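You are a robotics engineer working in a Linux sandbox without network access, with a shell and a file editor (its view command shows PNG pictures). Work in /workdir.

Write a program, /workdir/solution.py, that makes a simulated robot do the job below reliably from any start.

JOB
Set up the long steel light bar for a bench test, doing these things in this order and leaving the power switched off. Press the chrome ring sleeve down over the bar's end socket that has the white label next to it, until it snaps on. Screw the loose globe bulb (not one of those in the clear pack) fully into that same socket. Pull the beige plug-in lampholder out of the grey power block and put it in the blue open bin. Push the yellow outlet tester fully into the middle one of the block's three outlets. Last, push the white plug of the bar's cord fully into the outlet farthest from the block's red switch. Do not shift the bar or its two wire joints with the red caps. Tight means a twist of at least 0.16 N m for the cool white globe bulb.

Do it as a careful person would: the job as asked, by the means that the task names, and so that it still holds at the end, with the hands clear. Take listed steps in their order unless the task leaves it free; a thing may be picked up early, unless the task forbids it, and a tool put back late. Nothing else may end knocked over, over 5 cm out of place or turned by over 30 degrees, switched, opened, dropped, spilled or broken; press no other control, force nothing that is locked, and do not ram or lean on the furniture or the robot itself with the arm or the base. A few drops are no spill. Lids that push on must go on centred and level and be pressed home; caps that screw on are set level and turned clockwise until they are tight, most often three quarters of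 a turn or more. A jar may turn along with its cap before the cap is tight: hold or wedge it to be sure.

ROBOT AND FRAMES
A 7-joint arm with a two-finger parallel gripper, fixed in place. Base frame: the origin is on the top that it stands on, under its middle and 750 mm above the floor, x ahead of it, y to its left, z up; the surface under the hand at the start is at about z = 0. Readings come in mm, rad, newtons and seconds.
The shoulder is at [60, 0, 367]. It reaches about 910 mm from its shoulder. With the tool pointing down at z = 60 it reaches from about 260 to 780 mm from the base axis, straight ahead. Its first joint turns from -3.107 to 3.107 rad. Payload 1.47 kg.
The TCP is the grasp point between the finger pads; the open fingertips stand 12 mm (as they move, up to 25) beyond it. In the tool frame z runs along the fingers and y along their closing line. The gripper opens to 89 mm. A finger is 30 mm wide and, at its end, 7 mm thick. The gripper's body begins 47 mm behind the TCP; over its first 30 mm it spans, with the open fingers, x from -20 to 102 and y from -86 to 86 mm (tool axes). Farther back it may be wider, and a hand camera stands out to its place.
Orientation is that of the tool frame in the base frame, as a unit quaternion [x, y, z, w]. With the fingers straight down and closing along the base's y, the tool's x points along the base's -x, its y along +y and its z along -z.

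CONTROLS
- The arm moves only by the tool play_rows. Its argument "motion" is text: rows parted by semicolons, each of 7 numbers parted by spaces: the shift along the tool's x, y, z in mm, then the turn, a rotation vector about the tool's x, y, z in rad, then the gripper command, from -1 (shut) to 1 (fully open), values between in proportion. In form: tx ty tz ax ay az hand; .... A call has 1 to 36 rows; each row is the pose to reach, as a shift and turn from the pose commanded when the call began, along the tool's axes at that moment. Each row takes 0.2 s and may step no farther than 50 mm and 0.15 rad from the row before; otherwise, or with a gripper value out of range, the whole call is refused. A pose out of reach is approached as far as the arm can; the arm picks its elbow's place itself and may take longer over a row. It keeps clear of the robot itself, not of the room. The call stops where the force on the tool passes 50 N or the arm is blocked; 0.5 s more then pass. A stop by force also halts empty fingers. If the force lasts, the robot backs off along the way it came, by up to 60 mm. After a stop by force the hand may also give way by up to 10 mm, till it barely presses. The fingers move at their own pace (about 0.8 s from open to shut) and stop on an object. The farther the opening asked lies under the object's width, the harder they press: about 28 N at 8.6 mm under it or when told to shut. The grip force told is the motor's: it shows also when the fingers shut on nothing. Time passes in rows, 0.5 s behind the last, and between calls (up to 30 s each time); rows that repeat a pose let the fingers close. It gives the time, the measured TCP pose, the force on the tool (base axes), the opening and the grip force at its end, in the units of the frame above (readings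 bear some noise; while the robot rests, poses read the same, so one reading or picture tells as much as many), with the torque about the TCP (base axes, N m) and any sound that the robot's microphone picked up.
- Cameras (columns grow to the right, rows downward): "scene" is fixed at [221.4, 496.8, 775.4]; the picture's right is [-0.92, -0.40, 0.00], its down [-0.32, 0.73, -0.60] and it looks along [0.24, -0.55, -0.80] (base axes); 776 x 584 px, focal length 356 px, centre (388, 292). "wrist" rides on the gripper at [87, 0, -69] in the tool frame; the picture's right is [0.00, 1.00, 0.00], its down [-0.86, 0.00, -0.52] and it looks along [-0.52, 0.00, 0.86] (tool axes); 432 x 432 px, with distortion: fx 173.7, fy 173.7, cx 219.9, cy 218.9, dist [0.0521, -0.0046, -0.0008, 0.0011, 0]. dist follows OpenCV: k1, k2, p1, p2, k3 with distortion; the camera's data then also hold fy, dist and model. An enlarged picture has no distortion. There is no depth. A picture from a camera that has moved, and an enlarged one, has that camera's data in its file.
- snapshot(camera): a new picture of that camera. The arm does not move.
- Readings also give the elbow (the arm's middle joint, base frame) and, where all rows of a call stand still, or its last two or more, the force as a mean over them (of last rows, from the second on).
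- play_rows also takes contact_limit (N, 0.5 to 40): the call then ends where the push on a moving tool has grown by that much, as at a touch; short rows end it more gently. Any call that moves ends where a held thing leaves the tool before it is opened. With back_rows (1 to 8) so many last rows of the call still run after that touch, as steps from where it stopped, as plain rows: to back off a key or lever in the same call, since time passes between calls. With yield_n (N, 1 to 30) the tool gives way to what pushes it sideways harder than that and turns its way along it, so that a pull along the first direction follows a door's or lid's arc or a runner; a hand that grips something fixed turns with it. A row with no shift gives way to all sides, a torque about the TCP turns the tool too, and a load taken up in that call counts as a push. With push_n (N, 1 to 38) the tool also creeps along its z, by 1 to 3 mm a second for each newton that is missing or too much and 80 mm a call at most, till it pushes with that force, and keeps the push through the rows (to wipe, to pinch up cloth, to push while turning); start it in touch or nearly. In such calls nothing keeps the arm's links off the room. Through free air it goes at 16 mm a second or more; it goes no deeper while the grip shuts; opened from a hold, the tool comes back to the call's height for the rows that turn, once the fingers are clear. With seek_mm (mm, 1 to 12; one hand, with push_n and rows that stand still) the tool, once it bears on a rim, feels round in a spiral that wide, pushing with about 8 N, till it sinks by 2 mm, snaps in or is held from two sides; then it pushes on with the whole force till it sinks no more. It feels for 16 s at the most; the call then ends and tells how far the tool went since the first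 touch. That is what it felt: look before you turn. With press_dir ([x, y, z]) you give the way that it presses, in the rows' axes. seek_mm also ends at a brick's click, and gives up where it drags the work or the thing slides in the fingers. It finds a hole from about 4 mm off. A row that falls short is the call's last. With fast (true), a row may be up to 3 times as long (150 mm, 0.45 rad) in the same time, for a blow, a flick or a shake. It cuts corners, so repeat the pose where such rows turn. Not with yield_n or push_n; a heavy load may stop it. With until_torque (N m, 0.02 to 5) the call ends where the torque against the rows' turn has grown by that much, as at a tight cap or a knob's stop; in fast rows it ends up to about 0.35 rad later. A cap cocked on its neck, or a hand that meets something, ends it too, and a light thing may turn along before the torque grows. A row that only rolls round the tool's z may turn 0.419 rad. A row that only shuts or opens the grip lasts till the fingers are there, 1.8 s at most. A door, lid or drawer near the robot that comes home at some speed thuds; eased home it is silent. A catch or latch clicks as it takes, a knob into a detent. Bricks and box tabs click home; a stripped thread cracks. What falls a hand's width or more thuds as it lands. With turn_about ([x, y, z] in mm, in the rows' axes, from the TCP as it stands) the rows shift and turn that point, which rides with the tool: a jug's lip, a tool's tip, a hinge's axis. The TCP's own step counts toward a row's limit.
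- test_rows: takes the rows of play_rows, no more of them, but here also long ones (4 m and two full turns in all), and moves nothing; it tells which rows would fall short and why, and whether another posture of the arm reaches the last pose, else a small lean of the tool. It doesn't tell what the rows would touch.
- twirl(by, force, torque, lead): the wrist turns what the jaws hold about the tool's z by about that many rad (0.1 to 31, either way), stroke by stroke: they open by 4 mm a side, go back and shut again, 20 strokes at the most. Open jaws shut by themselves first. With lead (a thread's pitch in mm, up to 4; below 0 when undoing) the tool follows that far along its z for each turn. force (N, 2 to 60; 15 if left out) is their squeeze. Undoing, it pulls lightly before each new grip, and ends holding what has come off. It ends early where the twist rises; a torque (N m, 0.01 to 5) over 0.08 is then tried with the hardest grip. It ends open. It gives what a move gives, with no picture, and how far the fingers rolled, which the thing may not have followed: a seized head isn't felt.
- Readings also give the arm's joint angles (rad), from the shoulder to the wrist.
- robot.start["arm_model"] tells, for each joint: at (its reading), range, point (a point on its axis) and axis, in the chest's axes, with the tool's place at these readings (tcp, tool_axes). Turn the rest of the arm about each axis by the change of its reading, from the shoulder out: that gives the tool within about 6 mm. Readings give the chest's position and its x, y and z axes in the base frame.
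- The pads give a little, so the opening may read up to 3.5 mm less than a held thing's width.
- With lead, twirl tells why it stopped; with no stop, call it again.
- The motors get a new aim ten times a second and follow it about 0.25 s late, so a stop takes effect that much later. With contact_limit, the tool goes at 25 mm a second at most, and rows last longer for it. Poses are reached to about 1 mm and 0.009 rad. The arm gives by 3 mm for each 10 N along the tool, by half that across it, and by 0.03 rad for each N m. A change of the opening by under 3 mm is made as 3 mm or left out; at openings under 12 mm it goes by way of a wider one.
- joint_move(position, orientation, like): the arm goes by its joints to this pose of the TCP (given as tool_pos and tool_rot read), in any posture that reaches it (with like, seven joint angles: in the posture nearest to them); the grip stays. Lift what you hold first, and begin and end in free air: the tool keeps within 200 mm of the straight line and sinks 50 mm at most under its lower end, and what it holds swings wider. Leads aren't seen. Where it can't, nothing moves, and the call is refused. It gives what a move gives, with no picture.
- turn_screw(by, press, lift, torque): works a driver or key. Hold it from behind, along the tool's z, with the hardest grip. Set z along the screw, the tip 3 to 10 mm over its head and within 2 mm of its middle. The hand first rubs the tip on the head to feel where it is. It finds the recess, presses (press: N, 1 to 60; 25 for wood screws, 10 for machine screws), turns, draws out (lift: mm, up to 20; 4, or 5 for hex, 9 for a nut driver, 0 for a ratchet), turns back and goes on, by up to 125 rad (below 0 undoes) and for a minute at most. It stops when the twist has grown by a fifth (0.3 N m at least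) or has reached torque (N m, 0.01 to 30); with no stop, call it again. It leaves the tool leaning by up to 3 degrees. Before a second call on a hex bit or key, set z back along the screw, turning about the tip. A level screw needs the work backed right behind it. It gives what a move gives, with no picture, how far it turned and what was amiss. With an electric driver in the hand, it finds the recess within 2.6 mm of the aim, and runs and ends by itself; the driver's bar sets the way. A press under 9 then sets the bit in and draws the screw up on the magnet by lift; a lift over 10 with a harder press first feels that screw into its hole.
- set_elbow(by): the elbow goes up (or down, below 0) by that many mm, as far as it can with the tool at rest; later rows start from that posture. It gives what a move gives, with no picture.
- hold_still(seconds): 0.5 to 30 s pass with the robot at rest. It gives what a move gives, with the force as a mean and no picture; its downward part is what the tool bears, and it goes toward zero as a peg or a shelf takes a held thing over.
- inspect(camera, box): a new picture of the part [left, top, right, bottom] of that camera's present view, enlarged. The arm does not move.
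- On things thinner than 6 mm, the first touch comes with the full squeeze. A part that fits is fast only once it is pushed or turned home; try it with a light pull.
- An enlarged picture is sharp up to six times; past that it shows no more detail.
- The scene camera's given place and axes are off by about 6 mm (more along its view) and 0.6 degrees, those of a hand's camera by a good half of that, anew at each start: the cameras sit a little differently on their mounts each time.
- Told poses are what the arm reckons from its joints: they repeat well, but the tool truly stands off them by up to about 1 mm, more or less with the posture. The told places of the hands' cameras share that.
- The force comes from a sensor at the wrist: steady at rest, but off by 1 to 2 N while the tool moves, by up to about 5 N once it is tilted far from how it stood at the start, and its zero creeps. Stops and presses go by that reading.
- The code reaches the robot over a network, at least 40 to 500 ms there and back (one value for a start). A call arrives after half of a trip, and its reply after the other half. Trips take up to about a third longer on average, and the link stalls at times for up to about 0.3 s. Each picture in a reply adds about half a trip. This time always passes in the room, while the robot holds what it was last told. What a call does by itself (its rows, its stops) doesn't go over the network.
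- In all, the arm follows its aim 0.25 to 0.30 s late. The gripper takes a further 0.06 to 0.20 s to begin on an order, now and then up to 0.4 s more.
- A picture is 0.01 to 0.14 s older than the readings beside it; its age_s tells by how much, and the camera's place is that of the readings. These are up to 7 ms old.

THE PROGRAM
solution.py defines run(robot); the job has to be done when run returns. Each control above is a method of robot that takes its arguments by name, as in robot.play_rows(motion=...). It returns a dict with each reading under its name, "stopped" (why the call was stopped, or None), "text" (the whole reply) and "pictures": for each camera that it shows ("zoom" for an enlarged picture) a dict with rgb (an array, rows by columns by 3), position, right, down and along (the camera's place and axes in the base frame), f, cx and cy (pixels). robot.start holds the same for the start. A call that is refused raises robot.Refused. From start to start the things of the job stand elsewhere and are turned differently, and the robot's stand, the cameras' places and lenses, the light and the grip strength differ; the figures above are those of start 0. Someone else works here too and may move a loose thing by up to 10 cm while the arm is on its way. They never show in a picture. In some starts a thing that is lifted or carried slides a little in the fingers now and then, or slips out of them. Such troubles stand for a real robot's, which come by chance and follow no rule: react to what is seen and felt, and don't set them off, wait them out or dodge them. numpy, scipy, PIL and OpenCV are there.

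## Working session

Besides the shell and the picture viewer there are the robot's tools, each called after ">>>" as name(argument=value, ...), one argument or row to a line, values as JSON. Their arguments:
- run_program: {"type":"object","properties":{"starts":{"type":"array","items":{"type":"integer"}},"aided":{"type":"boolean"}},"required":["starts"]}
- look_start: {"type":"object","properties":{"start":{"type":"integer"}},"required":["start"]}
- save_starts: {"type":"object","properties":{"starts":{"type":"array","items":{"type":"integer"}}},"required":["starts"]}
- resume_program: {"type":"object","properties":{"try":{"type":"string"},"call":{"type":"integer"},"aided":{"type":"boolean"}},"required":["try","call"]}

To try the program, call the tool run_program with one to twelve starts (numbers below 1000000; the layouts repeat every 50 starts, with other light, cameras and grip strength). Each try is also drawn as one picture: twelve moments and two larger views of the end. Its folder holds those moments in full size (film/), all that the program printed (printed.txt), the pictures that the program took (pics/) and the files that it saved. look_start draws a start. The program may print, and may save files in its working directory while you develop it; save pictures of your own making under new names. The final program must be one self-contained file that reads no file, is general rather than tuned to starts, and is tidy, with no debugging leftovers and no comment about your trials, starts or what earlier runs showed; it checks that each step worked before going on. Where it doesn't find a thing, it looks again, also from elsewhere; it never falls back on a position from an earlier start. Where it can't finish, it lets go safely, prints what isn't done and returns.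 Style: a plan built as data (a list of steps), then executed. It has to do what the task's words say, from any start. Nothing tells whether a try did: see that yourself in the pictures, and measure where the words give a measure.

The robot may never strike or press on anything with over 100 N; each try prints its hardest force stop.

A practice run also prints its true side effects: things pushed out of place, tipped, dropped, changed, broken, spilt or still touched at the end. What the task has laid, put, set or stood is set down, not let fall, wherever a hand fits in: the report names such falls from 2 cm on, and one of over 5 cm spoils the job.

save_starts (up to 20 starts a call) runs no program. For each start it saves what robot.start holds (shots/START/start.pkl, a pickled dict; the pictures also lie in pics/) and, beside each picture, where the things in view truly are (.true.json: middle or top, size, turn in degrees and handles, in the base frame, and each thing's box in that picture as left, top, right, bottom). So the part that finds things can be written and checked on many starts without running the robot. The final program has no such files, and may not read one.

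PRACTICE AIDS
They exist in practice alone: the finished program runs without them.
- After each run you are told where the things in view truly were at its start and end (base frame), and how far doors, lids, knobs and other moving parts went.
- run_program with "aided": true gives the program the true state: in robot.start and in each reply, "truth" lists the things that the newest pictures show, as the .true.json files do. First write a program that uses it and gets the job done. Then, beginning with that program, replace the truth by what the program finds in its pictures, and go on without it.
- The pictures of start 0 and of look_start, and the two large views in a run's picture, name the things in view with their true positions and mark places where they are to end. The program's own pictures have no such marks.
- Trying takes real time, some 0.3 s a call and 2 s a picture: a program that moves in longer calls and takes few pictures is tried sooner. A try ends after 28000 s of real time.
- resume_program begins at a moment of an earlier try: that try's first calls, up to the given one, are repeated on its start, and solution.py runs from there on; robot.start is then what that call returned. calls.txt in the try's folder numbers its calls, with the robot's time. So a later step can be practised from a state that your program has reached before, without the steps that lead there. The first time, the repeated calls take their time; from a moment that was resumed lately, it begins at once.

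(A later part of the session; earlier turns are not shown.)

```bash
cd /workdir && sed -n 301,500p src/6_job*; cat dev.py
```

```text
            if height <= insert.prongs - 4:
                arm.press(13)
                arm.add_load(-0.8)
                return self.let_go()
            arm.line(arm.pose.raised(6), stride=6)
        raise BadHold(f"the {self.load.name} did not find the slots")

    def press_home(self, insert):
        """Presses with the fingertips on the back of a thing that stands in an outlet till it snaps in."""
        arm, seat = self.arm, self.block @ insert.seat
        if not arm.heard("snap"):
            back = seat([-insert.back, 0, 0])
            clearance = self.places[insert.thing.name].p[2] - seat.p[2] + 4
            options = []
            for azimuth, tilt in grid(range(0, 360, 90), (0, 8, -8, 16, -16, 24, -24)):
                tool = Pose(back, pointing_down(self.block.yaw + azimuth, tilt)).backed(tip_length(0))
                if insert.opening == 0:
                    tool = tool.moved(15 * np.sign(tool.R[2, 0]) * tool.R[:, 0] * (tilt != 0))
                if insert.opening == 0 or azimuth % 180:
                    play = tool.moved(-15 * level(azimuth_of(tool.p)))
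                    options.append((abs(tilt) / 16, [[tool.raised(70), tool, play]], tool))
            arm.grip(insert.opening)
            tool = arm.approach(options, insert.opening, [insert.thing.name])
            arm.settle(tool.raised(70))
            arm.line(tool.raised(clearance), stride=10, touch=4)
            arm.grip(0)
            arm.line(tool.raised(-3), stride=2, touch=3)
            arm.press(37)
            if not arm.heard("snap") and not arm.reply["stopped"]:
                arm.add_load(0.6)
            arm.add_load(-1)
            arm.grip(insert.opening)
            arm.line(tool.raised(70), stride=15)
        if not arm.heard("snap"):
            raise Trouble(f"the {insert.thing.name} did not snap in")
        self.note(insert.thing, seat)
        arm.listen()

    # The cord

    def low_way(self, start, end, rise=0):
        """The tool's way with the plug: close over the table, and wide of the bulb."""
        first, last = self.floor.local([start.p, end.p])
        lane = [self.floor([x, y, np.interp(y, (last[1] + 150, PLUG_LANE[0][1]), (last[2] + rise, first[2]))])
                for x, y in PLUG_LANE if last[1] + 50 < y < first[1] - 50]
        return curve(start, lane, end)

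    def carry(self, targets, then=lambda pose: [], skip=()):
        """The plug is towed, not carried: its cord, lifted, would lift the wires and their caps."""
        if self.load is not PLUG:
            return super().carry(targets, then, skip)
        arm, options = self.arm, []
        for (cost, pose), rise in itertools.product(targets, (0, 30)):
            tool = self.tool_for(pose)
            way = self.low_way(arm.pose, tool.raised(25), rise)
            options.append((cost + rise / 60, [[arm.pose, *way, *leaving(tool)[1:]], *then(pose)], (pose, way)))
        pose, way = arm.choose(options, self.hold.opening, skip)[0]
        self.tow(way)
        return pose

    def cross_bar(self):
        """Takes the plug low over the bar, to the side from which the cord can be drawn out."""
        def crossing(grasp):
            flip = 180 * (grasp.R[:, 0] @ self.places[PLUG.name].R[:, 0] < 0)
            ahead = [stop for stop in PLUG_CROSSING[:-1] if stop[0] > self.bar.local(grasp.p)[0] + 20]
            return [self.arm.leant(self.by_bar(x, y, 33), pointing_down(self.bar.yaw + heading + flip))
                    for x, y, heading in [*ahead, PLUG_CROSSING[-1]]]

        if not self.load:
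            self.fetch(PLUG, PLUG_FROM_ABOVE, self.by_bar(-195, 135), crossing)
            self.lift(25)
        self.tow(crossing(self.arm.pose))
        carried = self.arm.pose @ self.held
        self.set_down(Pose(np.r_[carried.p[:2], PLUG.rests[0].p[2]], carried.R))

    def pay_out(self):
        """Carries the cord's far strand out beyond the red caps, so that the plug draws on slack and not on them."""
        arm = self.arm
        while self.mark[1] - self.mark[0][1] > CORD_NEAR_SIDE + 45:
            middle = self.by_bar(-235, 95)
            self.look_at(middle, 260, slant=0)
            view, options = self.eye.zoom(middle, 130), []
            for y in 40, 65, 90, 115, 140:
                guess = Pose(self.by_bar(-240, y), self.bar.R)
                strand = fit(CORD, [view], guess, (100, 0, 0, 0, 0, 50), 2, axes=self.bar.R)[0]
                if strand.score > 0.42 and self.room.gap_to("stand", strand.pose.p) > 25:
                    options += self.cord_ways(strand.pose)
            grasp, way, length = arm.approach(options, 36)
            arm.grip(36)
            arm.line(grasp.raised(15), stride=20)
            arm.line(grasp.raised(-6), stride=2, touch=3)
            arm.nudge(0.7 * UP)
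            arm.grip(0)
            for pose in [arm.pose.raised(20), *way, way[-1].raised(-24)]:
                if abs(arm.width - CORD_WIDTH) > 2.5 or arm.line(pose, stride=15):
                    arm.grip(36)
                    raise Trouble("the cord is not in the fingers")
                self.mark = self.bar.local(arm.pose([0, 0, tip_length(0)]))[:2], length
            arm.grip(36)
            arm.line(arm.pose.raised(100), stride=25)

    def cord_ways(self, strand):
        """Options for taking the cord at a place and carrying it along its loop; the less is left behind, the better."""
        arm, options, taken = self.arm, [], self.bar.local(strand.p)[:2]
        length = self.mark[1] - norm(taken - self.mark[0])
        for flip in 0, 180:
            R = pointing_down(strand.yaw + 90 + flip)
            grasp = arm.leant(strand.p, R, R[:, 1])
            way = []
            for x, y, heading in (stop for stop in CORD_LOOP if stop[1] > taken[1] + 40):
                way.append(arm.leant(self.by_bar(x, y, 32), pointing_down(self.bar.yaw + heading + flip)))
                surplus = length - y - CORD_NEAR_SIDE
                path = [grasp.raised(80), grasp, *way, way[-1].raised(-24), way[-1].raised(76)]
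                if surplus > -25:
                    options.append((abs(surplus) / 40 + abs(taken[1] - 70) / 80, [path], (grasp, list(way), length)))
        return options

    # Ending, and getting out of trouble

    def stand_clear(self):
        self.arm.grip(60)
        self.overlook(0)

    def recover(self, afresh):
        """After trouble: brings the hand up; to begin afresh, lays down what it holds."""
        arm = self.arm
        del arm.refused[:-2]
        if not self.still_held():
            arm.line(arm.pose.raised(max(0.0, 170 - arm.pose.p[2])), stride=15)
            return
        arm.line(arm.pose.raised(max(0.0, 110 - (arm.pose @ self.held).p[2])), stride=10)
        if self.load is TESTER or afresh and self.load is not LAMPHOLDER:
            self.lay(rest_of(self.load, self.places[self.load.name]))


Step = namedtuple("Step", "title action tries")


def build_plan(job):
    return [
        Step("find the power block and the light bar", job.survey, 2),
        Step("measure the outlets", job.learn_mount, 2),
        Step("find the bin, the tester and the bulb", job.find_loose_things, 2),
        Step("press the sleeve onto the labelled socket", job.press_sleeve, 6),
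        Step("set the bulb in that socket", job.set_bulb, 6),
        Step("screw the bulb tight", job.tighten_bulb, 3),
        Step("move the lampholder from the block to the bin", job.bin_lampholder, 6),
        Step("push the tester into the middle outlet", partial(job.plug_in, TESTER_INSERT), 8),
        Step("bring the plug across the bar", job.cross_bar, 5),
        Step("pay out slack cord", job.pay_out, 5),
        Step("push the plug into the outlet farthest from the switch", partial(job.plug_in, PLUG_INSERT), 8),
        Step("take the hand away", job.stand_clear, 2),
    ]


def carry_out(job, step):
    """Does a step, with its further tries; tells whether it is done."""
    for attempt in range(step.tries):
        try:
            step.action()
            return True
        except Trouble as trouble:
            print(f"While trying to {step.title}: {trouble}.")
            afresh = isinstance(trouble, BadHold) or attempt % 3 == 2
        try:
            job.recover(afresh)
        except Trouble as trouble:
            print(f"While clearing up: {trouble}.")
    return False


def run(robot):
    job = Job(robot)
    plan = build_plan(job)
    for index, step in enumerate(plan):
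        if not carry_out(job, step):
            print("Not done:", "; ".join(left.title for left in plan[index:]))
            return
    print("The job is done.")


# ================================================================ development only
import pickle as _pickle, time as _time, traceback as _tb, base64 as _b64, zlib as _zlib
np.set_printoptions(precision=1, suppress=True, linewidth=220)
_LOG = open('log.txt', 'w'); _SHOTS = []; _T0 = _time.process_time(); _print = print
SCENE = True; RESUME = None; FIRST = 0; LAST = 99; _STATES = {}
def log(*a):
    _LOG.write(' '.join(str(x) for x in a) + '\n'); _LOG.flush()
def print(*a):
    log('PRINT', *a); _print(*a)
def _caller():
    return '>'.join(f.name for f in _tb.extract_stack()[:-2] if f.name not in ('<module>', 'run', '_run', 'call', 'play', 'wrap', '<lambda>', 'view_of', 'carry_out', '_carry', '_fs2', '_sh2') and 'solution' in f.filename)[-70:]
class Recorder:
    def __init__(s, robot):
        s._r = robot; s.start = robot.start; s.Refused = robot.Refused; s.n = 0; s.last = robot.start; s.truth = None
    def __getattr__(s, name):
        def call(**kw):
            s.n += 1
            try: r = getattr(s._r, name)(**kw)
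            except s.Refused as e:
                log('#%d' % s.n, name, 'REFUSED', e, _caller(), kw.get('like')); raise
            known = ('time', 'tool_', 'contact_force', 'moment', 'gripper_w', 'finger_f', 'joint angles', 'elbow', 'joints allow', 'chest', 'truth', 'mean force', 'stops so far', 'picture', 'zoom', 'wrist')
            extra = [l[:150] for l in r['text'].split('\n') if l and not l.startswith(known)]
            if name in ('inspect', 'snapshot'):
                pic = list(r['pictures'].values())[-1]; s.truth = r.get('truth')
                _SHOTS.append(dict(n=s.n, tag=_caller(), pic=pic, p=s.last['tool_pos'], rot=s.last['tool_rot'], w=s.last['gripper_width'], truth=r.get('truth'), fits=[], mount=(_JOB[0].eye.mount.p, _JOB[0].eye.mount.R)))
                log('#%d' % s.n, 'pic', len(_SHOTS) - 1, _caller())
                caps = [(t['name'][:5], t['centre'][:2]) for t in r.get('truth') or [] if ('splice' in t['name'] or 'vanity' in t['name']) and 'centre' in t]
                ref = dict(white=(-67, 630), black=(-54.5, 656), vanit=(17, 664))
                if caps and _JOB[0].bar is not None and _STATES and max(_STATES) >= 8: log('   CAPS', *sorted('%s %s' % (n, (np.array(c) - (_JOB[0].block.p[:2] / 5).round() * 5 - ref[n]).astype(int).tolist()) for n, c in caps))
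            elif 'tool_pos' in r:
                s.last = r
                log('#%d' % s.n, name[:5], _caller(), 't%.0f' % r['time'], np.array(r['tool_pos']), 'F', np.array(r['contact_force']), 'M', r['moment'], 'w', r['gripper_width'], 'q', np.round(r['joint angles'], 2).tolist(), extra or '')
            else: log('#%d' % s.n, name, r['text'])
            return r
        return call
_NAMES = dict(SLEEVE='chrome socket sleeve', BULB='cool white globe bulb', LAMPHOLDER='plug-in lampholder', BIN='parts bin', TESTER='outlet tester', PLUG='extension cord plug', SOCKET='fourth lampholder', OUTLETS='middle bench outlet')
def _oname(o):
    for k, v in globals().items():
        if k.isupper() and (v is o or getattr(v, 'outline', None) is o): return k
def _report(name, m):
    if m.pose is None: return log('   SEE', name, 'none')
    _SHOTS[-1]['fits'].append((name, m.pose.p, m.pose.R, m.score))
    t = [(x['centre'], x.get('yaw'), x.get('tilt')) for x in _JOB[0].arm.robot.truth or [] if x['name'] == _NAMES.get(name) and 'centre' in x]
    log('   SEE', name, '%.2f' % m.score, m.pose.p, 'yaw %.0f' % m.pose.yaw, 'up', np.round(m.pose.R[2], 2).tolist(), 'TRUE %s' % t if t else '')
_fit = fit; _search = search; _JOB = [None]
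def fit(outline, *a, **k):
    r = _fit(outline, *a, **k)
    if not _tb.extract_stack()[-2].name.startswith(('search', '<listcomp>')): _report(_oname(outline), r[0])
    return r
def search(thing, *a, **k):
    t = _time.process_time(); r = _search(thing, *a, **k)
    for m in r[:2] or [Match(None, 0)]: _report(_oname(thing.outline), m)
    if _time.process_time() - t > 3: log('   slow search %.0f' % (_time.process_time() - t))
    return r
_choose = Arm.choose
def _ch(self, options, *a, **k):
    t = _time.process_time()
    try: return _choose(self, options, *a, **k)
    finally:
        if _time.process_time() - t > 3: log('   slow choose %.0f' % (_time.process_time() - t), len(options))
Arm.choose = _ch
def _enc(v):
    if isinstance(v, Pose): return ('Pose', v.p, v.R)
    if isinstance(v, dict): return {k: _enc(x) for k, x in v.items()}
    if type(v) in (tuple, list): return type(v)(_enc(x) for x in v)
    return v
def _dec(v):
    if isinstance(v, tuple) and len(v) == 3 and isinstance(v[0], str) and v[0] == 'Pose': return Pose(v[1], v[2])
    if isinstance(v, dict): return {k: _dec(x) for k, x in v.items()}
    if type(v) in (tuple, list): return type(v)(_dec(x) for x in v)
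    return v
_carry = carry_out; _Job = Job; _plan = build_plan
def carry_out(job, step):
    i = [s.title for s in _plan(job)].index(step.title)
    if not FIRST <= i <= LAST: return True
    rec = job.arm.robot
    st = {k: v for k, v in rec.start.items() if k not in ('truth', 'pictures')}
    st['pictures'] = {k: {**p, 'rgb': None} for k, p in rec.start['pictures'].items()}
    _STATES[i] = dict(n=rec.n, start=st, job=_enc({k: v for k, v in vars(job).items() if k not in ('arm', 'eye', 'room', 'load', 'hold', 'held', 'seeming')}), solids=_enc(job.room.solids), mount=_enc(job.eye.mount), opening=job.arm.opening)
    log('STEP', i, step.title, 'after call', rec.n)
    r = _carry(job, step)
    if i == 5: log('NOTE screwed %.1f' % job.screwed)
    if i == 10 and SCENE and r:
        job.look_at(job.by_bar(-75, 205), 300); job.eye.wide()
    return r
def Job(robot):
    if RESUME:
        S = _pickle.loads(_zlib.decompress(_b64.b64decode(RESUME))); now = robot.start
        for p in S['start']['pictures'].values(): p['rgb'] = np.zeros((432, 432, 3), np.uint8)
        robot.start = S['start']; robot.n = S['n']
    job = _JOB[0] = _Job(robot)
    if RESUME:
        vars(job).update(_dec(S['job'])); job.room.solids.update(_dec(S['solids'])); job.eye.mount = _dec(S['mount']); job.arm.opening = S['opening']; job.arm.take(now); job.arm.aim = job.arm.pose
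        for k in set(job.room.solids) - set(S['solids']): job.room.remove(k)
    return job
_run = run
def run(robot):
    try: _run(Recorder(robot))
    except Exception: print(_tb.format_exc())
    finally:
        log('CPU', _time.process_time() - _T0); _pickle.dump(_SHOTS, open('shots.pkl', 'wb')); _pickle.dump(_STATES, open('states.pkl', 'wb'))
_fs = Bench.follow_slide
_OFF = dict(sleeve=(0, 0, -11), bulb=(0, 0, -11.5), tester=(1.5, 0, 0), plug=(0, 0, 0), lampholder=(0, 0, -28))
def _fs2(self):
    h = self.held; name = self.load.name
    try: _fs(self)
    finally:
        tool = self.arm.pose; t = [x for x in self.arm.robot.truth or [] if x['name'] == _NAMES[name.upper()] and 'centre' in x]
        log('   HELD', name, 'world error of new held', t and np.array(t[0]['centre']) - tool(self.held(_OFF[name])), 'tilt', t and t[0].get('tilt'), 'SLID %s deg %.1f' % (tool.R @ (self.held.p - h.p), self.held.angle_to(h)) if h is not self.held else '')
Bench.follow_slide = _fs2
```

```bash
cd /workdir && cat bp.py off.py res.py lg2.sh ed.py lay.py; python bp.py 2 061; W=170 ./lg2.sh 061 9 11 "." | head -90
```

```text
# bp.py RUN.. : bar-frame plan views of all wide shots tagged 'top'
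import pickle,sys,glob,cv2,numpy as np
from lib import *
from dv import gam,sheet
import off
def barview(v,bar,x0=-330,x1=260,y0=-130,y1=520,k=.85):
    X,Y=np.meshgrid(np.arange(x0,x1,1/k),np.arange(y1,y0,-1/k))
    im=cv2.remap(np.ascontiguousarray(gam(v.rgb,.6)[...,::-1]),v.project(bar(np.dstack([X,Y,np.full_like(X,5-RIM_HEIGHT)]))).astype(np.float32),None,cv2.INTER_LINEAR); ov=im.copy()
    for x in range(x0//50*50+50,x1,50):
        c=int((x-x0)*k); cv2.line(ov,(c,0),(c,999),(0,255,0),1); x%100 or cv2.putText(im,str(x),(c,10),0,.35,(0,255,255))
    for y in range(y0//50*50+50,y1,50):
        c=int((y1-y)*k); cv2.line(ov,(0,c),(999,c),(0,255,0),1); cv2.putText(im,str(y),(0,c),0,.35,(0,255,255))
    return cv2.addWeighted(im,.85,ov,.15,0)
ims=[]
for run in sys.argv[2:]:
  for d in sorted(glob.glob('runs/'+run+'*')):
    S=pickle.load(open(d+'/states.pkl','rb')); bar=off._dec(S[max(S)]['job'])['bar']
    for s in pickle.load(open(d+'/shots.pkl','rb')):
        if s['tag'].endswith('top>wide'):
            im=barview(View(s['pic'],Pose(s['p'],Rotation.from_quat(s['rot']).as_matrix()),s['w'],Pose(*s['mount'])),bar); cv2.putText(im,'%s #%d'%(d[5:],s['n']),(300,25),0,.5,(0,255,255)); ims.append(im)
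sheet(ims,int(sys.argv[1]))
# offline Job rebuilt from a saved step state
import pickle,glob,time,numpy as np
from lib import *
np.set_printoptions(precision=2,suppress=True,linewidth=200)
def _dec(v):
    if isinstance(v, tuple) and len(v) == 3 and isinstance(v[0], str) and v[0] == 'Pose': return Pose(v[1], v[2])
    if isinstance(v, dict): return {k: _dec(x) for k, x in v.items()}
    if type(v) in (tuple, list): return type(v)(_dec(x) for x in v)
    return v
class R: Refused=RuntimeError
def job(run,step):
    S=pickle.load(open(sorted(glob.glob('runs/'+run+'*'))[0]+'/states.pkl','rb'))[step]
    for p in S['start']['pictures'].values(): p['rgb']=np.zeros((432,432,3),np.uint8)
    r=R(); r.start=S['start']; j=Job(r); vars(j).update(_dec(S['job'])); j.room.solids.clear(); j.room.solids.update(_dec(S['solids'])); j.eye.mount=_dec(S['mount']); return j
def why(j,path,opening,skip=()):
    a=j.arm
    for p in path:
        gs={n:a.hand_gap(p,opening,[m for m in j.room.solids if m not in (n,'table')]) for n in j.room.solids if n not in (*skip,'table')}
        n=min(gs,key=gs.get); qs=a.kin.postures(p)
        print(p.p,'wrist %.0f'%norm(p.backed(247).p-a.kin.shoulder),n,'%.0f'%gs[n],[(q.round(1).tolist(),round(a.link_gap(q,skip))) for q in qs[:2]])
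# res.py RUNDIR STEP [LAST]  -> hooks.py
import sys,pickle,zlib,base64,glob
d=sorted(glob.glob('runs/'+sys.argv[1]+'*'))[0]; i=int(sys.argv[2]); S=pickle.load(open(d+'/states.pkl','rb'))[i]
open('hooks.py','w').write('RESUME=%r\nFIRST=%d\nLAST=%s\n'%(base64.b64encode(zlib.compress(pickle.dumps(S))),i,sys.argv[3] if len(sys.argv)>3 else 99))
print(d,'call',S['n'])
#!/bin/bash
# lg2.sh RUN FROMSTEP TOSTEP PATTERN
awk "/STEP $2 /,/STEP $3 /" runs/$1/log.txt | grep -E "${4:-.}" | sed -E "s/ M \[[^]]*\]//; s/ q \[[^]]*\]//; s/play_ //; s/ up \[0.0, 0.0, 1.0\]//; s/: the force on the tool changed by as much.*/ touch/; s/; the commanded pose.*//; s/\.0([],)])/\1/g; s/  +/ /g" | cut -c1-${W:-150}
def sub(path, old, new, count=1):
    path='/workdir/'+path if '.' in str(path) else __import__('glob').glob('/workdir/src/%s*'%path)[0]
    s=open(path).read()
    assert old in s, (path, old[:70])
    open(path,'w').write(s.replace(old,new,count))
def between(path, a, b, new):
    path='/workdir/'+path if '.' in str(path) else __import__('glob').glob('/workdir/src/%s*'%path)[0]
    s=open(path).read(); i=s.index(a); j=s.index(b,i) if b else len(s)
    open(path,'w').write(s[:i]+new+s[j:])
import glob,json,pickle,numpy as np
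from lib import *
np.set_printoptions(precision=1,suppress=True,linewidth=200)
class R: Refused=RuntimeError
def truth(s):
    T={}
    for f in glob.glob(f'shots/{s}/pics/*.true.json'):
        j=json.load(open(f)); j=j if isinstance(j,list) else j.get('things',j)
        for t in j:
            if 'centre' in t: T[t['name']]=t
    ref={'fourth lampholder':(279,203),'middle bench outlet':(240,-245),'voltage pen':(335,-250),'mounting crossbar':(375,210),'vanity light bar':(257,419)}
    d=[np.array(T[k]['centre'][:2])-v for k,v in ref.items() if k in T]
    return T,np.r_[(np.median(d,axis=0)/5).round()*5,0]
def job(s):
    T,o=truth(s); r=R(); r.start=pickle.load(open(f'shots/{s}/start.pkl','rb')); j=Job(r)
    j.room.put("shelf", Pose(), (400, -900, 640), (900, 250, 900))
    j.set_block(Pose(o+[240,-245,40])); j.set_bar(standing(*(o+[279,203,41.5]),6))
    b=T.get('parts bin'); j.T,j.o=T,o
    if b: j.note(BIN,standing(*b['centre'][:2],75,b['yaw']))
    return j
if __name__=='__main__':
    for s in range(35):
        T,o=truth(s); b=T.get('parts bin')
        print((s,*(np.array(b['centre'][:2])-o[:2]-[240,-245]).astype(int).tolist(),int(b['yaw'])%180) if b else s,end=' ')awk: fatal: cannot open file `runs/061/log.txt' for reading: No such file or directory
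```

View /workdir/v/s.png

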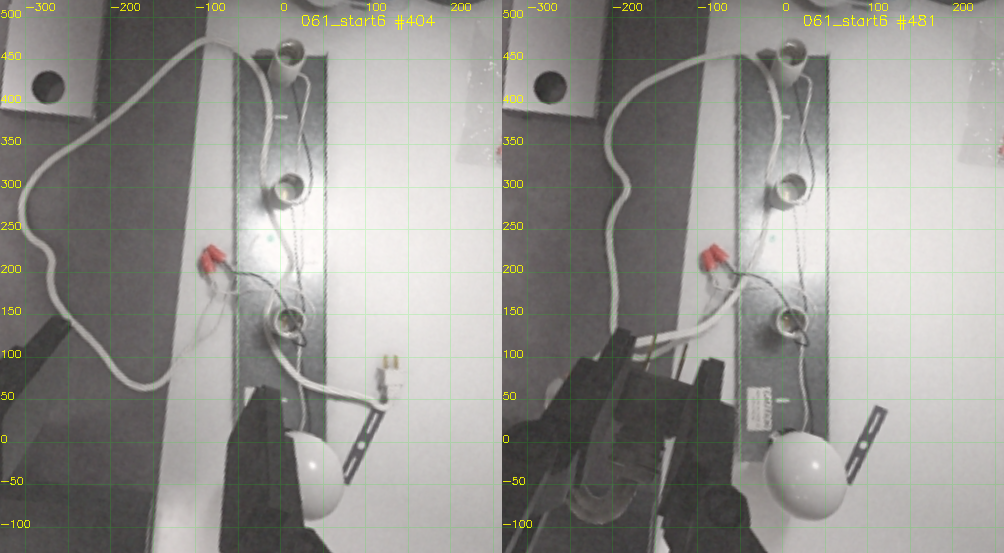

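```bash
cd /workdir && W=170 ./lg2.sh 061_start6 8 11 "." | head -120; ls runs/061_start6
```

```text
STEP 8 bring the plug across the bar after call 331
#332 cross_bar>fetch>find>look_at>grip t470 [ 223.9 -195.3 189.4] F [-0.1 -0.2 0. ] w 59.8 
#333 joint cross_bar>fetch>find>look_at>go>approach>travel t472 [336.1 -70.7 213.8] F [-0.1 -0.2 0.2] w 60.5 
#334 joint cross_bar>fetch>find>look_at>go>approach>travel t473 [352.5 109.7 241.4] F [-0.1 -0.4 0.2] w 59.8 
#335 joint cross_bar>fetch>find>look_at>go>approach>travel t475 [255.7 278.3 221.7] F [-0.1 -0.2 0.5] w 59.8 
#336 joint cross_bar>fetch>find>look_at>go>approach>travel t476 [ 70.5 362.3 207.3] F [-0.1 -0.4 0.4] w 59.8 
#337 pic 0 cross_bar>fetch>find>zoom
 CAPS black [1, 1] white [0, 0]
 SEE PLUG 0.38 [ 70.2 369.3 8. ] yaw -0 TRUE [([71, 370, 8], -90, 92)]
#338 joint cross_bar>fetch>find>examine>look_at>go>approach>travel t478 [ 70.3 362.9 135.4] F [-0.3 -0.3 0.5] w 59.8 
#339 joint cross_bar>fetch>find>examine>look_at>go>approach>travel t480 [ 69.7 330.3 86. ] F [-0.3 -0.2 0.6] w 59.8 
#340 pic 1 cross_bar>fetch>find>examine>zoom
 SEE PLUG 0.46 [ 71.1 369.6 8. ] yaw -1 TRUE [([71, 370, 8], -90, 92)]
#341 joint cross_bar>fetch>pick>approach>travel t482 [ 72. 355.7 98.4] F [-0.2 -0.2 0.4] w 59.8 
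#342 joint cross_bar>fetch>pick>approach>travel t483 [ 71.8 365.1 133.3] F [-0.3 -0.3 0.4] w 59.8 
#343 joint cross_bar>fetch>pick>approach>travel t484 [ 70.8 370. 138.2] F [-0.1 -0.5 0.3] w 60.5 
#344 cross_bar>fetch>pick>grip t486 [ 71. 369.7 137.8] F [-0.2 -0.2 0.3] w 31.3 
#345 pic 2 cross_bar>fetch>pick>track>zoom
 CAPS vanit [0, 1]
 SEE PLUG 0.34 [ 70.7 369.5 8. ] yaw -0 TRUE [([71, 370, 8], -90, 92)]
#346 cross_bar>fetch>pick>line t487 [ 70.6 369.5 78.1] F [-0.2 -0.4 0.1] w 31.3 
#347 pic 3 cross_bar>fetch>pick>track>zoom
 CAPS vanit [0, 1]
 SEE PLUG 0.31 [ 70.2 369.2 8. ] yaw -0 TRUE [([71, 370, 8], -90, 92)]
#348 cross_bar>fetch>pick>settle>line t488 [ 70.8 369.2 78.3] F [-0.1 -0.4 0.3] w 31.3 
#349 cross_bar>fetch>pick>line t491 [ 70.8 369.6 29.2] F [-0.4 -0.9 3.5] w 31.3 
#350 cross_bar>fetch>pick>grip t492 [ 70.2 371.1 29.7] F [0.4 1.1 3. ] w 22.8 
#351 cross_bar>lift>line t493 [ 70.5 370.8 54.4] F [ 0. -0.5 -0.1] w 22.8 
#352 cross_bar>tow>line t495 [118.7 349.9 58.2] F [-0.2 -0.4 0. ] w 23.1 
#353 cross_bar>tow>line t497 [189.8 335.2 58.3] F [-0.2 -0.5 0.1] w 23.1 
#354 cross_bar>tow>line t499 [279.6 334.6 58.3] F [-0.3 -0.3 0. ] w 23.1 
#355 cross_bar>tow>line t501 [360. 343. 58.1] F [0. 0.1 0.2] w 23.1 
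#356 cross_bar>tow>line t502 [434.7 342.5 58.1] F [-0.4 -0.1 0.5] w 23.1 
#357 cross_bar>set_down>line t503 [435.5 342.4 50.2] F [-0.2 -0.3 -0.1] w 23.1 
#358 cross_bar>set_down>touch_down>line t507 [434.9 343.1 29.7] F [-0.1 -0.3 0.4] w 23.1 ["stopped in row 13 touch
#359 cross_bar>set_down>let_go>grip t508 [434.8 343.1 29.6] F [-0.3 -0.5 0.3] w 30.9 
#360 cross_bar>set_down>let_go>line t509 [434.4 342.2 79. ] F [-0.1 -0.4 0.2] w 30.9 
#361 cross_bar>set_down>let_go>line t510 [435. 342.5 139.5] F [ 0.1 -0.1 0.2] w 30.9 
STEP 9 pay out slack cord after call 361
#362 pay_out>look_at>grip t511 [435.5 342.7 140. ] F [-0.1 -0.3 0.4] w 59.8 
#363 joint pay_out>look_at>go>approach>travel t513 [216. 397.7 155.6] F [ 0.1 -0.2 0.5] w 59.8 
#364 joint pay_out>look_at>go>approach>travel t514 [ 33.6 339.4 158.5] F [ 0. -0.3 0.3] w 59.8 
#365 pic 4 pay_out>zoom
 SEE CORD 0.29 [104.9 275.1 0. ] yaw 30 
 SEE CORD 0.58 [103.3 300.1 0. ] yaw 33 
 SEE CORD 0.55 [ 87.3 323.5 0. ] yaw 34 
 SEE CORD 0.53 [ 72.6 347.1 0. ] yaw 27 
 SEE CORD 0.53 [ 61.9 371.1 0. ] yaw 21 
#366 joint pay_out>approach>travel t516 [103.9 300.2 105.4] F [-0.2 -0.1 0.7] w 59.8 
#367 pay_out>grip t518 [103.9 300.1 105.4] F [-0.2 -0.3 0.3] w 36.0 
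#368 pay_out>line t519 [103.4 300.7 40. ] F [-0.1 -0.1 0.3] w 36.0 
#369 pay_out>line t521 [103.8 300.7 24.3] F [-0.2 -0.3 0.3] w 36.0 ["stopped in row 10 touch
#370 pay_out>nudge t522 [103.9 300.6 24.3] F [-0.3 -0.4 0.4] w 36.0 
#371 pay_out>grip t524 [103.5 300.5 25.2] F [-0.4 -0.6 0.5] w 4.8 
#372 pay_out>line t525 [103.1 299.8 45.3] F [-0.1 -0.3 0.2] w 4.8 
#373 pay_out>line t527 [ 72.3 388. 57.9] F [-0.6 -0.3 0.5] w 4.8 
#374 pay_out>line t528 [ 76.1 432.5 57.1] F [-0.3 -0.6 0.5] w 4.8 
#375 pay_out>line t529 [ 83.7 476.9 57.3] F [-0.6 -0.6 0.5] w 4.8 
#376 pay_out>line t531 [ 94.7 522.4 57.2] F [-0.6 -0.6 0.6] w 4.8 
#377 pay_out>line t532 [108.1 567.4 58.1] F [-0.5 -0.6 0.8] w 4.8 
#378 pay_out>line t534 [118.8 618.7 57.6] F [-0.6 -0.4 0.9] w 4.8 
#379 pay_out>line t535 [123.4 669.6 58.4] F [-0.1 -0.7 0.2] w 4.8 
#380 pay_out>line t536 [123.5 669.5 34.4] F [ 0. -0.3 0.1] w 4.8 
#381 pay_out>grip t538 [123.4 669.5 34.3] F [-0.1 -0.3 0.3] w 35.7 
#382 pay_out>line t539 [124. 668. 134.3] F [ 0. -0.3 -0.2] w 35.7 
#383 pay_out>look_at>grip t540 [123.8 668.6 136.1] F [-0.1 -0.3 0.1] w 59.5 
#384 joint pay_out>look_at>go>approach>travel t542 [100. 591.5 164.8] F [-0.2 -0.3 0.4] w 59.5 
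#385 joint pay_out>look_at>go>approach>travel t543 [ 61.5 477.9 174.5] F [-0.5 -0.2 0.3] w 59.5 
#386 joint pay_out>look_at>go>approach>travel t545 [ 34. 338.5 159. ] F [ 0. -0.2 0.3] w 59.5 
#387 pic 5 pay_out>zoom
 SEE CORD 0.47 [100.3 274.6 0. ] yaw 72 
 SEE CORD 0.73 [ 54.7 295. 0. ] yaw 74 
 SEE CORD 0.48 [ 13.2 315.7 0. ] yaw 52 
 SEE CORD 0.43 [ -3.2 339.1 0. ] yaw 19 
 SEE CORD 0.49 [ -9.1 363.6 0. ] yaw 9 
#388 joint pay_out>approach>travel t547 [ 13.8 315.9 104.5] F [-0.1 -0.3 0.4] w 59.5 
#389 pay_out>grip t548 [ 13.6 315.9 105.4] F [ 0. -0.2 0.4] w 35.7 
#390 pay_out>line t550 [ 13.1 316.2 39.9] F [-0.1 -0.2 0.3] w 35.7 
#391 pay_out>line t552 [ 13.3 316.3 24.4] F [-0.1 -0.3 1. ] w 35.7 ["stopped in row 10 touch
#392 pay_out>nudge t553 [ 13.4 316.2 25.3] F [ 0.1 -0.2 0.4] w 35.7 
#393 pay_out>grip t554 [ 13.4 316.2 25.3] F [-0.2 0.1 0.4] w 4.8 
#394 pay_out>line t556 [ 13.7 315.6 45.6] F [-0.1 0.3 0.2] w 4.8 
#395 pay_out>line t558 [ 73. 388.4 57.1] F [-0.5 -0.4 0.2] w 4.8 
#396 pay_out>line t559 [ 76.6 432.5 56. ] F [0.3 0. 0.4] w 4.8 
#397 pay_out>line t560 [ 84.1 477.4 56.9] F [-0.1 -0.6 0.5] w 4.8 
#398 pay_out>line t562 [ 84.2 477. 32.4] F [ 0. -0.4 0.3] w 4.8 
#399 pay_out>grip t563 [ 84.1 477.1 32.5] F [ 0. -0.3 0.2] w 35.7 
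#400 pay_out>line t564 [ 85.1 476.2 132.5] F [0. 0. 0.2] w 35.7 
NOTE mark (array([-169.3, 242.9]), np.float64(360.5205425309396))
#401 top>look_at>grip t566 [ 85.1 476.2 132.5] F [-0.2 -0.1 0.3] w 59.5 
#402 joint top>look_at>go>approach>travel t567 [113.5 435.4 245.8] F [-0.1 0. 0.6] w 59.5 
#403 joint top>look_at>go>approach>travel t568 [143.6 372.1 314.5] F [-0.2 -0.1 0.3] w 59.5 
#404 pic 6 top>wide
STEP 10 push the plug into the outlet farthest from the switch after call 404
#405 joint plug_in>make_ready>find>examine>look_at>go>approach>travel t570 [288. 391.2 220. ] F [-0.1 0.3 0.3] w 59.5 
#406 joint plug_in>make_ready>find>examine>look_at>go>approach>travel t571 [406.8 317. 85.9] F [-0.1 0. 0.6] w 59.5 
#407 pic 7 plug_in>make_ready>find>examine>zoom
 CAPS vanit [0, 1]
 SEE PLUG 0.35 [397.2 344.3 8. ] yaw 97 TRUE [([398, 345, 8], 7, 90)]
#408 joint plug_in>make_ready>find>examine>look_at>go>approach>travel t573 [370. 315.6 85.9] F [-0.1 0. 0.4] w 59.5 
#409 pic 8 plug_in>make_ready>find>examine>zoom
 CAPS vanit [0, 1]
 SEE PLUG 0.40 [396.4 344.4 8. ] yaw 95 TRUE [([398, 345, 8], 7, 90)]
#410 joint plug_in>make_ready>pick>approach>travel t575 [415.9 357. 106.8] F [-0.2 -0.1 0.5] w 59.5 
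#411 joint plug_in>make_ready>pick>approach>travel t576 [427. 347.2 118.8] F [ 0.2 -0.2 0.6] w 59.5 
#412 joint plug_in>make_ready>pick>approach>travel t578 [402.5 284.5 116.4] F [-0.4 -0.1 0.4] w 59.5 
#413 plug_in>make_ready>pick>grip t579 [402.4 284.6 116.3] F [-0.5 -0.2 0.3] w 33.7 
#414 pic 9 plug_in>make_ready>pick>track>zoom
 CAPS vanit [0, 1]
 SEE PLUG 0.37 [396.3 343.3 8. ] yaw 95 TRUE [([398, 345, 8], 7, 90)]
#415 plug_in>make_ready>pick>line t580 [402.1 284.7 55.5] F [-0.4 -0.1 0.3] w 33.7 
#416 pic 10 plug_in>make_ready>pick>track>zoom
 CAPS vanit [0, 1]
 SEE PLUG 0.39 [396.5 344.8 8. ] yaw 95 TRUE [([398, 345, 8], 7, 90)]
#417 plug_in>make_ready>pick>settle>line t581 [402.8 285.2 55.7] F [-0.3 0. 0.4] w 33.7 
#418 plug_in>make_ready>pick>line t584 [398.4 327.7 30.6] F [-0.2 -0.1 0.4] w 33.7 
#419 plug_in>make_ready>pick>grip t585 [398.4 327.8 30.5] F [-0.4 0. 0.3] w 23.1 
#420 plug_in>make_ready>lift>line t586 [398.3 327.9 55.4] F [-0.3 -0.1 0.3] w 23.1 
PRINT While trying to push the plug into the outlet farthest from the switch: there is no way to reach it.
#421 recover>line t588 [398. 328.2 132.5] F [-1.1 0.4 -0.3] w 23.1 
calls.txt
film
film.png
log.txt
pics
printed.txt
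shots.pkl
solution.py
states.pkl
```

```bash
cd /workdir && for r in runs/05[0-9]* runs/060*; do echo $r $(grep -c "top>wide" $r/log.txt); done; python bp.py 3 058 059 060
```

```text
runs/050_start0 0
runs/051_start0 0
runs/052_start1 0
runs/052_start2 0
runs/052_start9 0
runs/053_start0 0
runs/053_start2 0
runs/053_start9 0
runs/054_start2 0
runs/054_start9 0
runs/055_start0 0
runs/055_start2 0
runs/055_start9 0
runs/056_start1 0
runs/056_start16 0
runs/056_start2 0
runs/056_start9 0
runs/057_start0 0
runs/058_start1 0
runs/058_start2 0
runs/058_start3 0
runs/058_start4 0
runs/058_start5 0
runs/058_start6 0
runs/058_start7 0
runs/058_start8 0
runs/059_start0 0
runs/060_start6 2Traceback (most recent call last):
  File "/workdir/bp.py", line 17, in <module>
    S=pickle.load(open(d+'/states.pkl','rb')); bar=off._dec(S[max(S)]['job'])['bar']
                                                              ~~~^^^
ValueError: max() iterable argument is empty
```

View /workdir/start0/pics/000_scene.png

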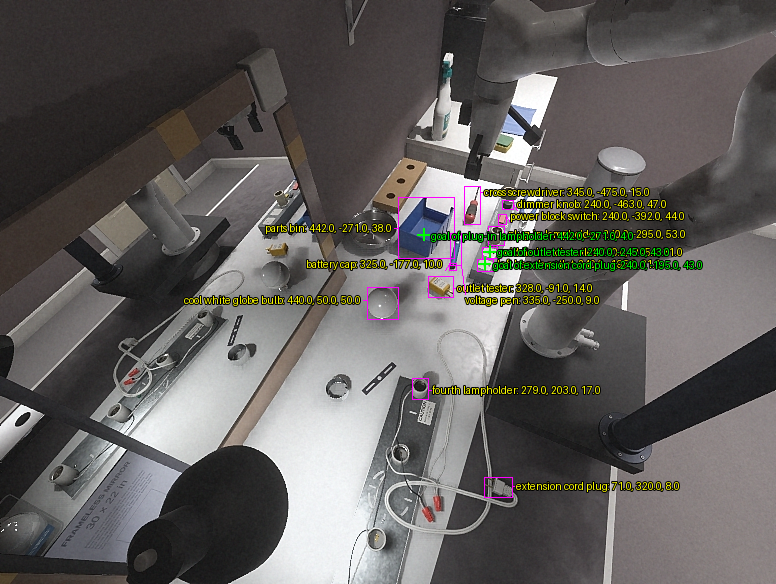

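```bash
cd /workdir && python bp.py 2 060; cat hooks.py | tail -8; grep -n "NOTE\|CAPS\|STEP\|PRINT" runs/060_start6/log.txt | head -50; cat sp.py; cat dv.py
```

```text
LAST=10
def top(job):
    job.look_at(job.by_bar(-110, 170), 420, slant=0); job.eye.wide()
_c1 = carry_out; SCENE = False
def carry_out(job, step):
    r = _c1(job, step)
    if step.title.startswith(('pay', 'push the plug')): log('NOTE mark', job.mark); top(job)
    return r
1:STEP 8 bring the plug across the bar after call 331
8:   CAPS black [1, 1] white [0, 0]
22:   CAPS vanit [0, 1]
42:STEP 9 pay out slack cord after call 365
70:PRINT The job is done.
import pickle,sys,glob,cv2,numpy as np,lib
from dv import *
# sp.py RUNGLOB idx|all cols size [raw]
d=sys.argv[1]; ds=(glob.glob('runs/'+d) or sorted(glob.glob('runs/'+d+'*'))) if d!='-' else [sorted(glob.glob('runs/*'))[-1]]
cols=int(sys.argv[3]); sz=int(sys.argv[4]) if len(sys.argv)>4 else 432
ims=[]
for d in ds:
    o=pickle.load(open(d+'/shots.pkl','rb'))
    a=sys.argv[2]
    idx=range(len(o)) if a=='all' else range(*[int(v) for v in a.split(':')]) if a[0].isdigit() and ':' in a else [int(i) for i in a.split(',')] if a[-1].isdigit() else [i for i,s in enumerate(o) if re.search(a,s['tag'])]
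    for i in idx:
        if i>=len(o): continue
        s=o[i]; v=View(s['pic'],Pose(s['p'],Rotation.from_quat(s['rot']).as_matrix()),s['w'],Pose(*s.get('mount',())))
        items=[(getattr(getattr(lib,n),'outline',getattr(lib,n)),Pose(p,R)) for n,p,R,sc in s.get('fits',[])[:2]] if len(sys.argv)<6 else []
        if s['pic']['rgb'].shape[0]!=s['pic']['rgb'].shape[1]: im=cv2.resize(np.ascontiguousarray(gam(s['pic']['rgb'])[...,::-1]),(sz*4//3,sz),interpolation=cv2.INTER_AREA)
        else: im=overlay(v,items,sz,False)
        cv2.putText(im,'%s:%d %s'%(d.split('start')[1],i,' '.join('%.2f'%f[3] for f in s.get('fits',[])[:2])),(3,14),0,.5,(0,255,255)); ims.append(im)
sheet(ims,cols)
import pickle,glob,re,cv2,numpy as np,time
from lib import *
np.set_printoptions(precision=2,suppress=True,linewidth=200)
def gam(im,g=.75): return (255*(im/255.)**g).astype(np.uint8)
def load(d,mount=Pose()):
    o=pickle.load(open(d+'/shots.pkl','rb')); vs=[]
    for s in o:
        v=View(s['pic'],Pose(s['p'],Rotation.from_quat(s['rot']).as_matrix()),s['w'],mount); v.truth=s['truth']; v.tag=s['tag']; v.n=s['n']; vs.append(v)
    return vs
def offset(d):
    return np.array([float(x) for x in re.findall(r'-?\d+\.?',open(d+'/log.txt').readline())])
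def plan(v,F,x0,x1,y0,y1,z,res,g=10):
    xs=np.arange(x1,x0,-res); ys=np.arange(y1,y0,-res); X,Y=np.meshgrid(xs,ys,indexing='ij')
    uv=v.project(F(np.stack([X,Y,X*0+z],-1))).astype(np.float32)
    im=np.ascontiguousarray(gam(cv2.remap(v.rgb,uv[...,0],uv[...,1],cv2.INTER_CUBIC))[...,::-1]); ov=im.copy()
    if not g: return im
    for x in np.arange(np.ceil(x0/g)*g,x1,g):
        r=int(round((x1-x)/res)); cv2.line(ov,(0,r),(im.shape[1],r),(0,255,0),1)
        for i in (im,ov): cv2.putText(i,'%d'%x,(0,r),0,.4,(0,255,255))
    for y in np.arange(np.ceil(y0/g)*g,y1,g):
        r=int(round((y1-y)/res)); cv2.line(ov,(r,0),(r,im.shape[0]),(0,255,0),1)
        for i in (im,ov): cv2.putText(i,'%d'%y,(r,10),0,.4,(0,255,255))
    return cv2.addWeighted(im,.8,ov,.2,0)
def sheet(ims,cols,name='v/s.png'):
    h=max(i.shape[0] for i in ims); w=max(i.shape[1] for i in ims)
    ims=[cv2.copyMakeBorder(i,0,h-i.shape[0],0,w-i.shape[1],0) for i in ims]
    while len(ims)%cols: ims.append(ims[0]*0)
    cv2.imwrite(name,np.vstack([np.hstack(ims[i:i+cols]) for i in range(0,len(ims),cols)]))
DATA=['runs/044_start2']+sorted(glob.glob('runs/045_*'))
def overlay(v,items,sz=432,mask=True):
    k=sz/v.rgb.shape[0]
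    im=cv2.resize(np.ascontiguousarray(gam(v.rgb)[...,::-1]),(sz,sz),interpolation=cv2.INTER_AREA if k<1 else cv2.INTER_CUBIC)
    if mask:
        cs,_=cv2.findContours((v.clear<.5).astype(np.uint8),cv2.RETR_LIST,cv2.CHAIN_APPROX_SIMPLE); cv2.drawContours(im,[(c*k).astype(int) for c in cs],-1,(255,128,0),1)
    for o,p in items:
        if p is None: continue
        pts,d,sh=o.seen_from(p.local(v.camera.p)[None])
        for u in v.project(p(pts[0][sh[0]])): cv2.circle(im,tuple((((u+.5)*k-.5)*16).astype(int).tolist()),16,(0,255,0),-1,cv2.LINE_AA,4)
    return im
def data():
    M=pickle.load(open('mounts.pkl','rb'))
    for d in DATA: yield d,load(d,Pose(*M[d])),offset(d)
def tune(mk,params,cases,reach,rounds=2,deltas=(-1,-.5,-.25,.25,.5,1),fixed=()):
    """cases: [views,pose(,axes)]"""
    def ev(P,upd=False):
        o=mk(**P); s=[]
        for c in cases:
            m=fit(o,c[0],c[1],reach,.6,.1,keep=1,axes=c[2] if len(c)>2 else np.eye(3))[0]; s.append(m.score)
            if upd: c[1]=m.pose
        return np.mean(s)
    best=ev(params,True); print('start %.3f'%best)
    for r in range(rounds):
        for k in params:
            if k in fixed: continue
            for d in deltas:
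                pass
            sc=[(ev({**params,k:params[k]+d}),d) for d in deltas]; s,d=max(sc)
            if s>best+.002: params[k]+=d; best=ev(params,True)
        print('%.3f'%best,params)
    return params
```

View /workdir/v/s.png

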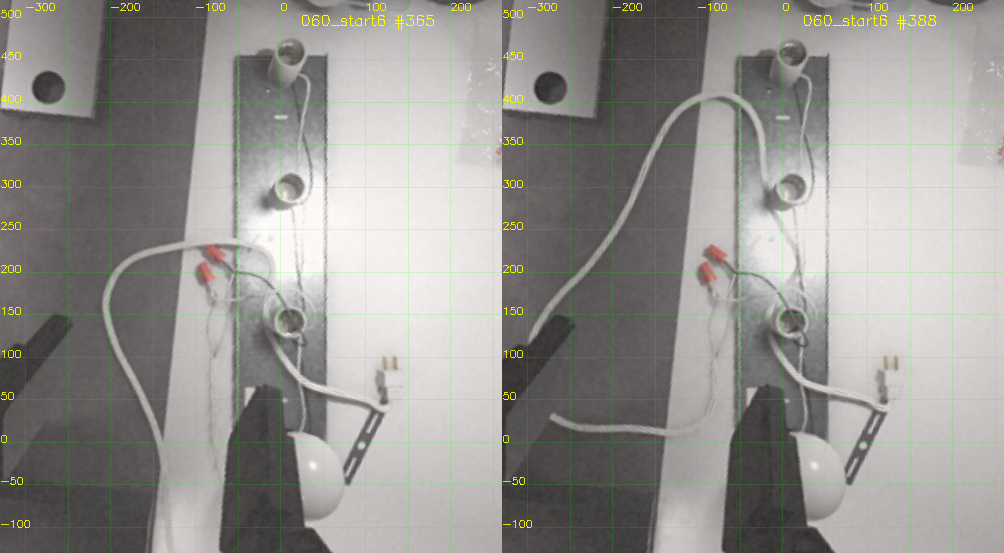

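```bash
cd /workdir && python sp.py 061 0,4,5 3 480 raw
```

```text
(no output)
```

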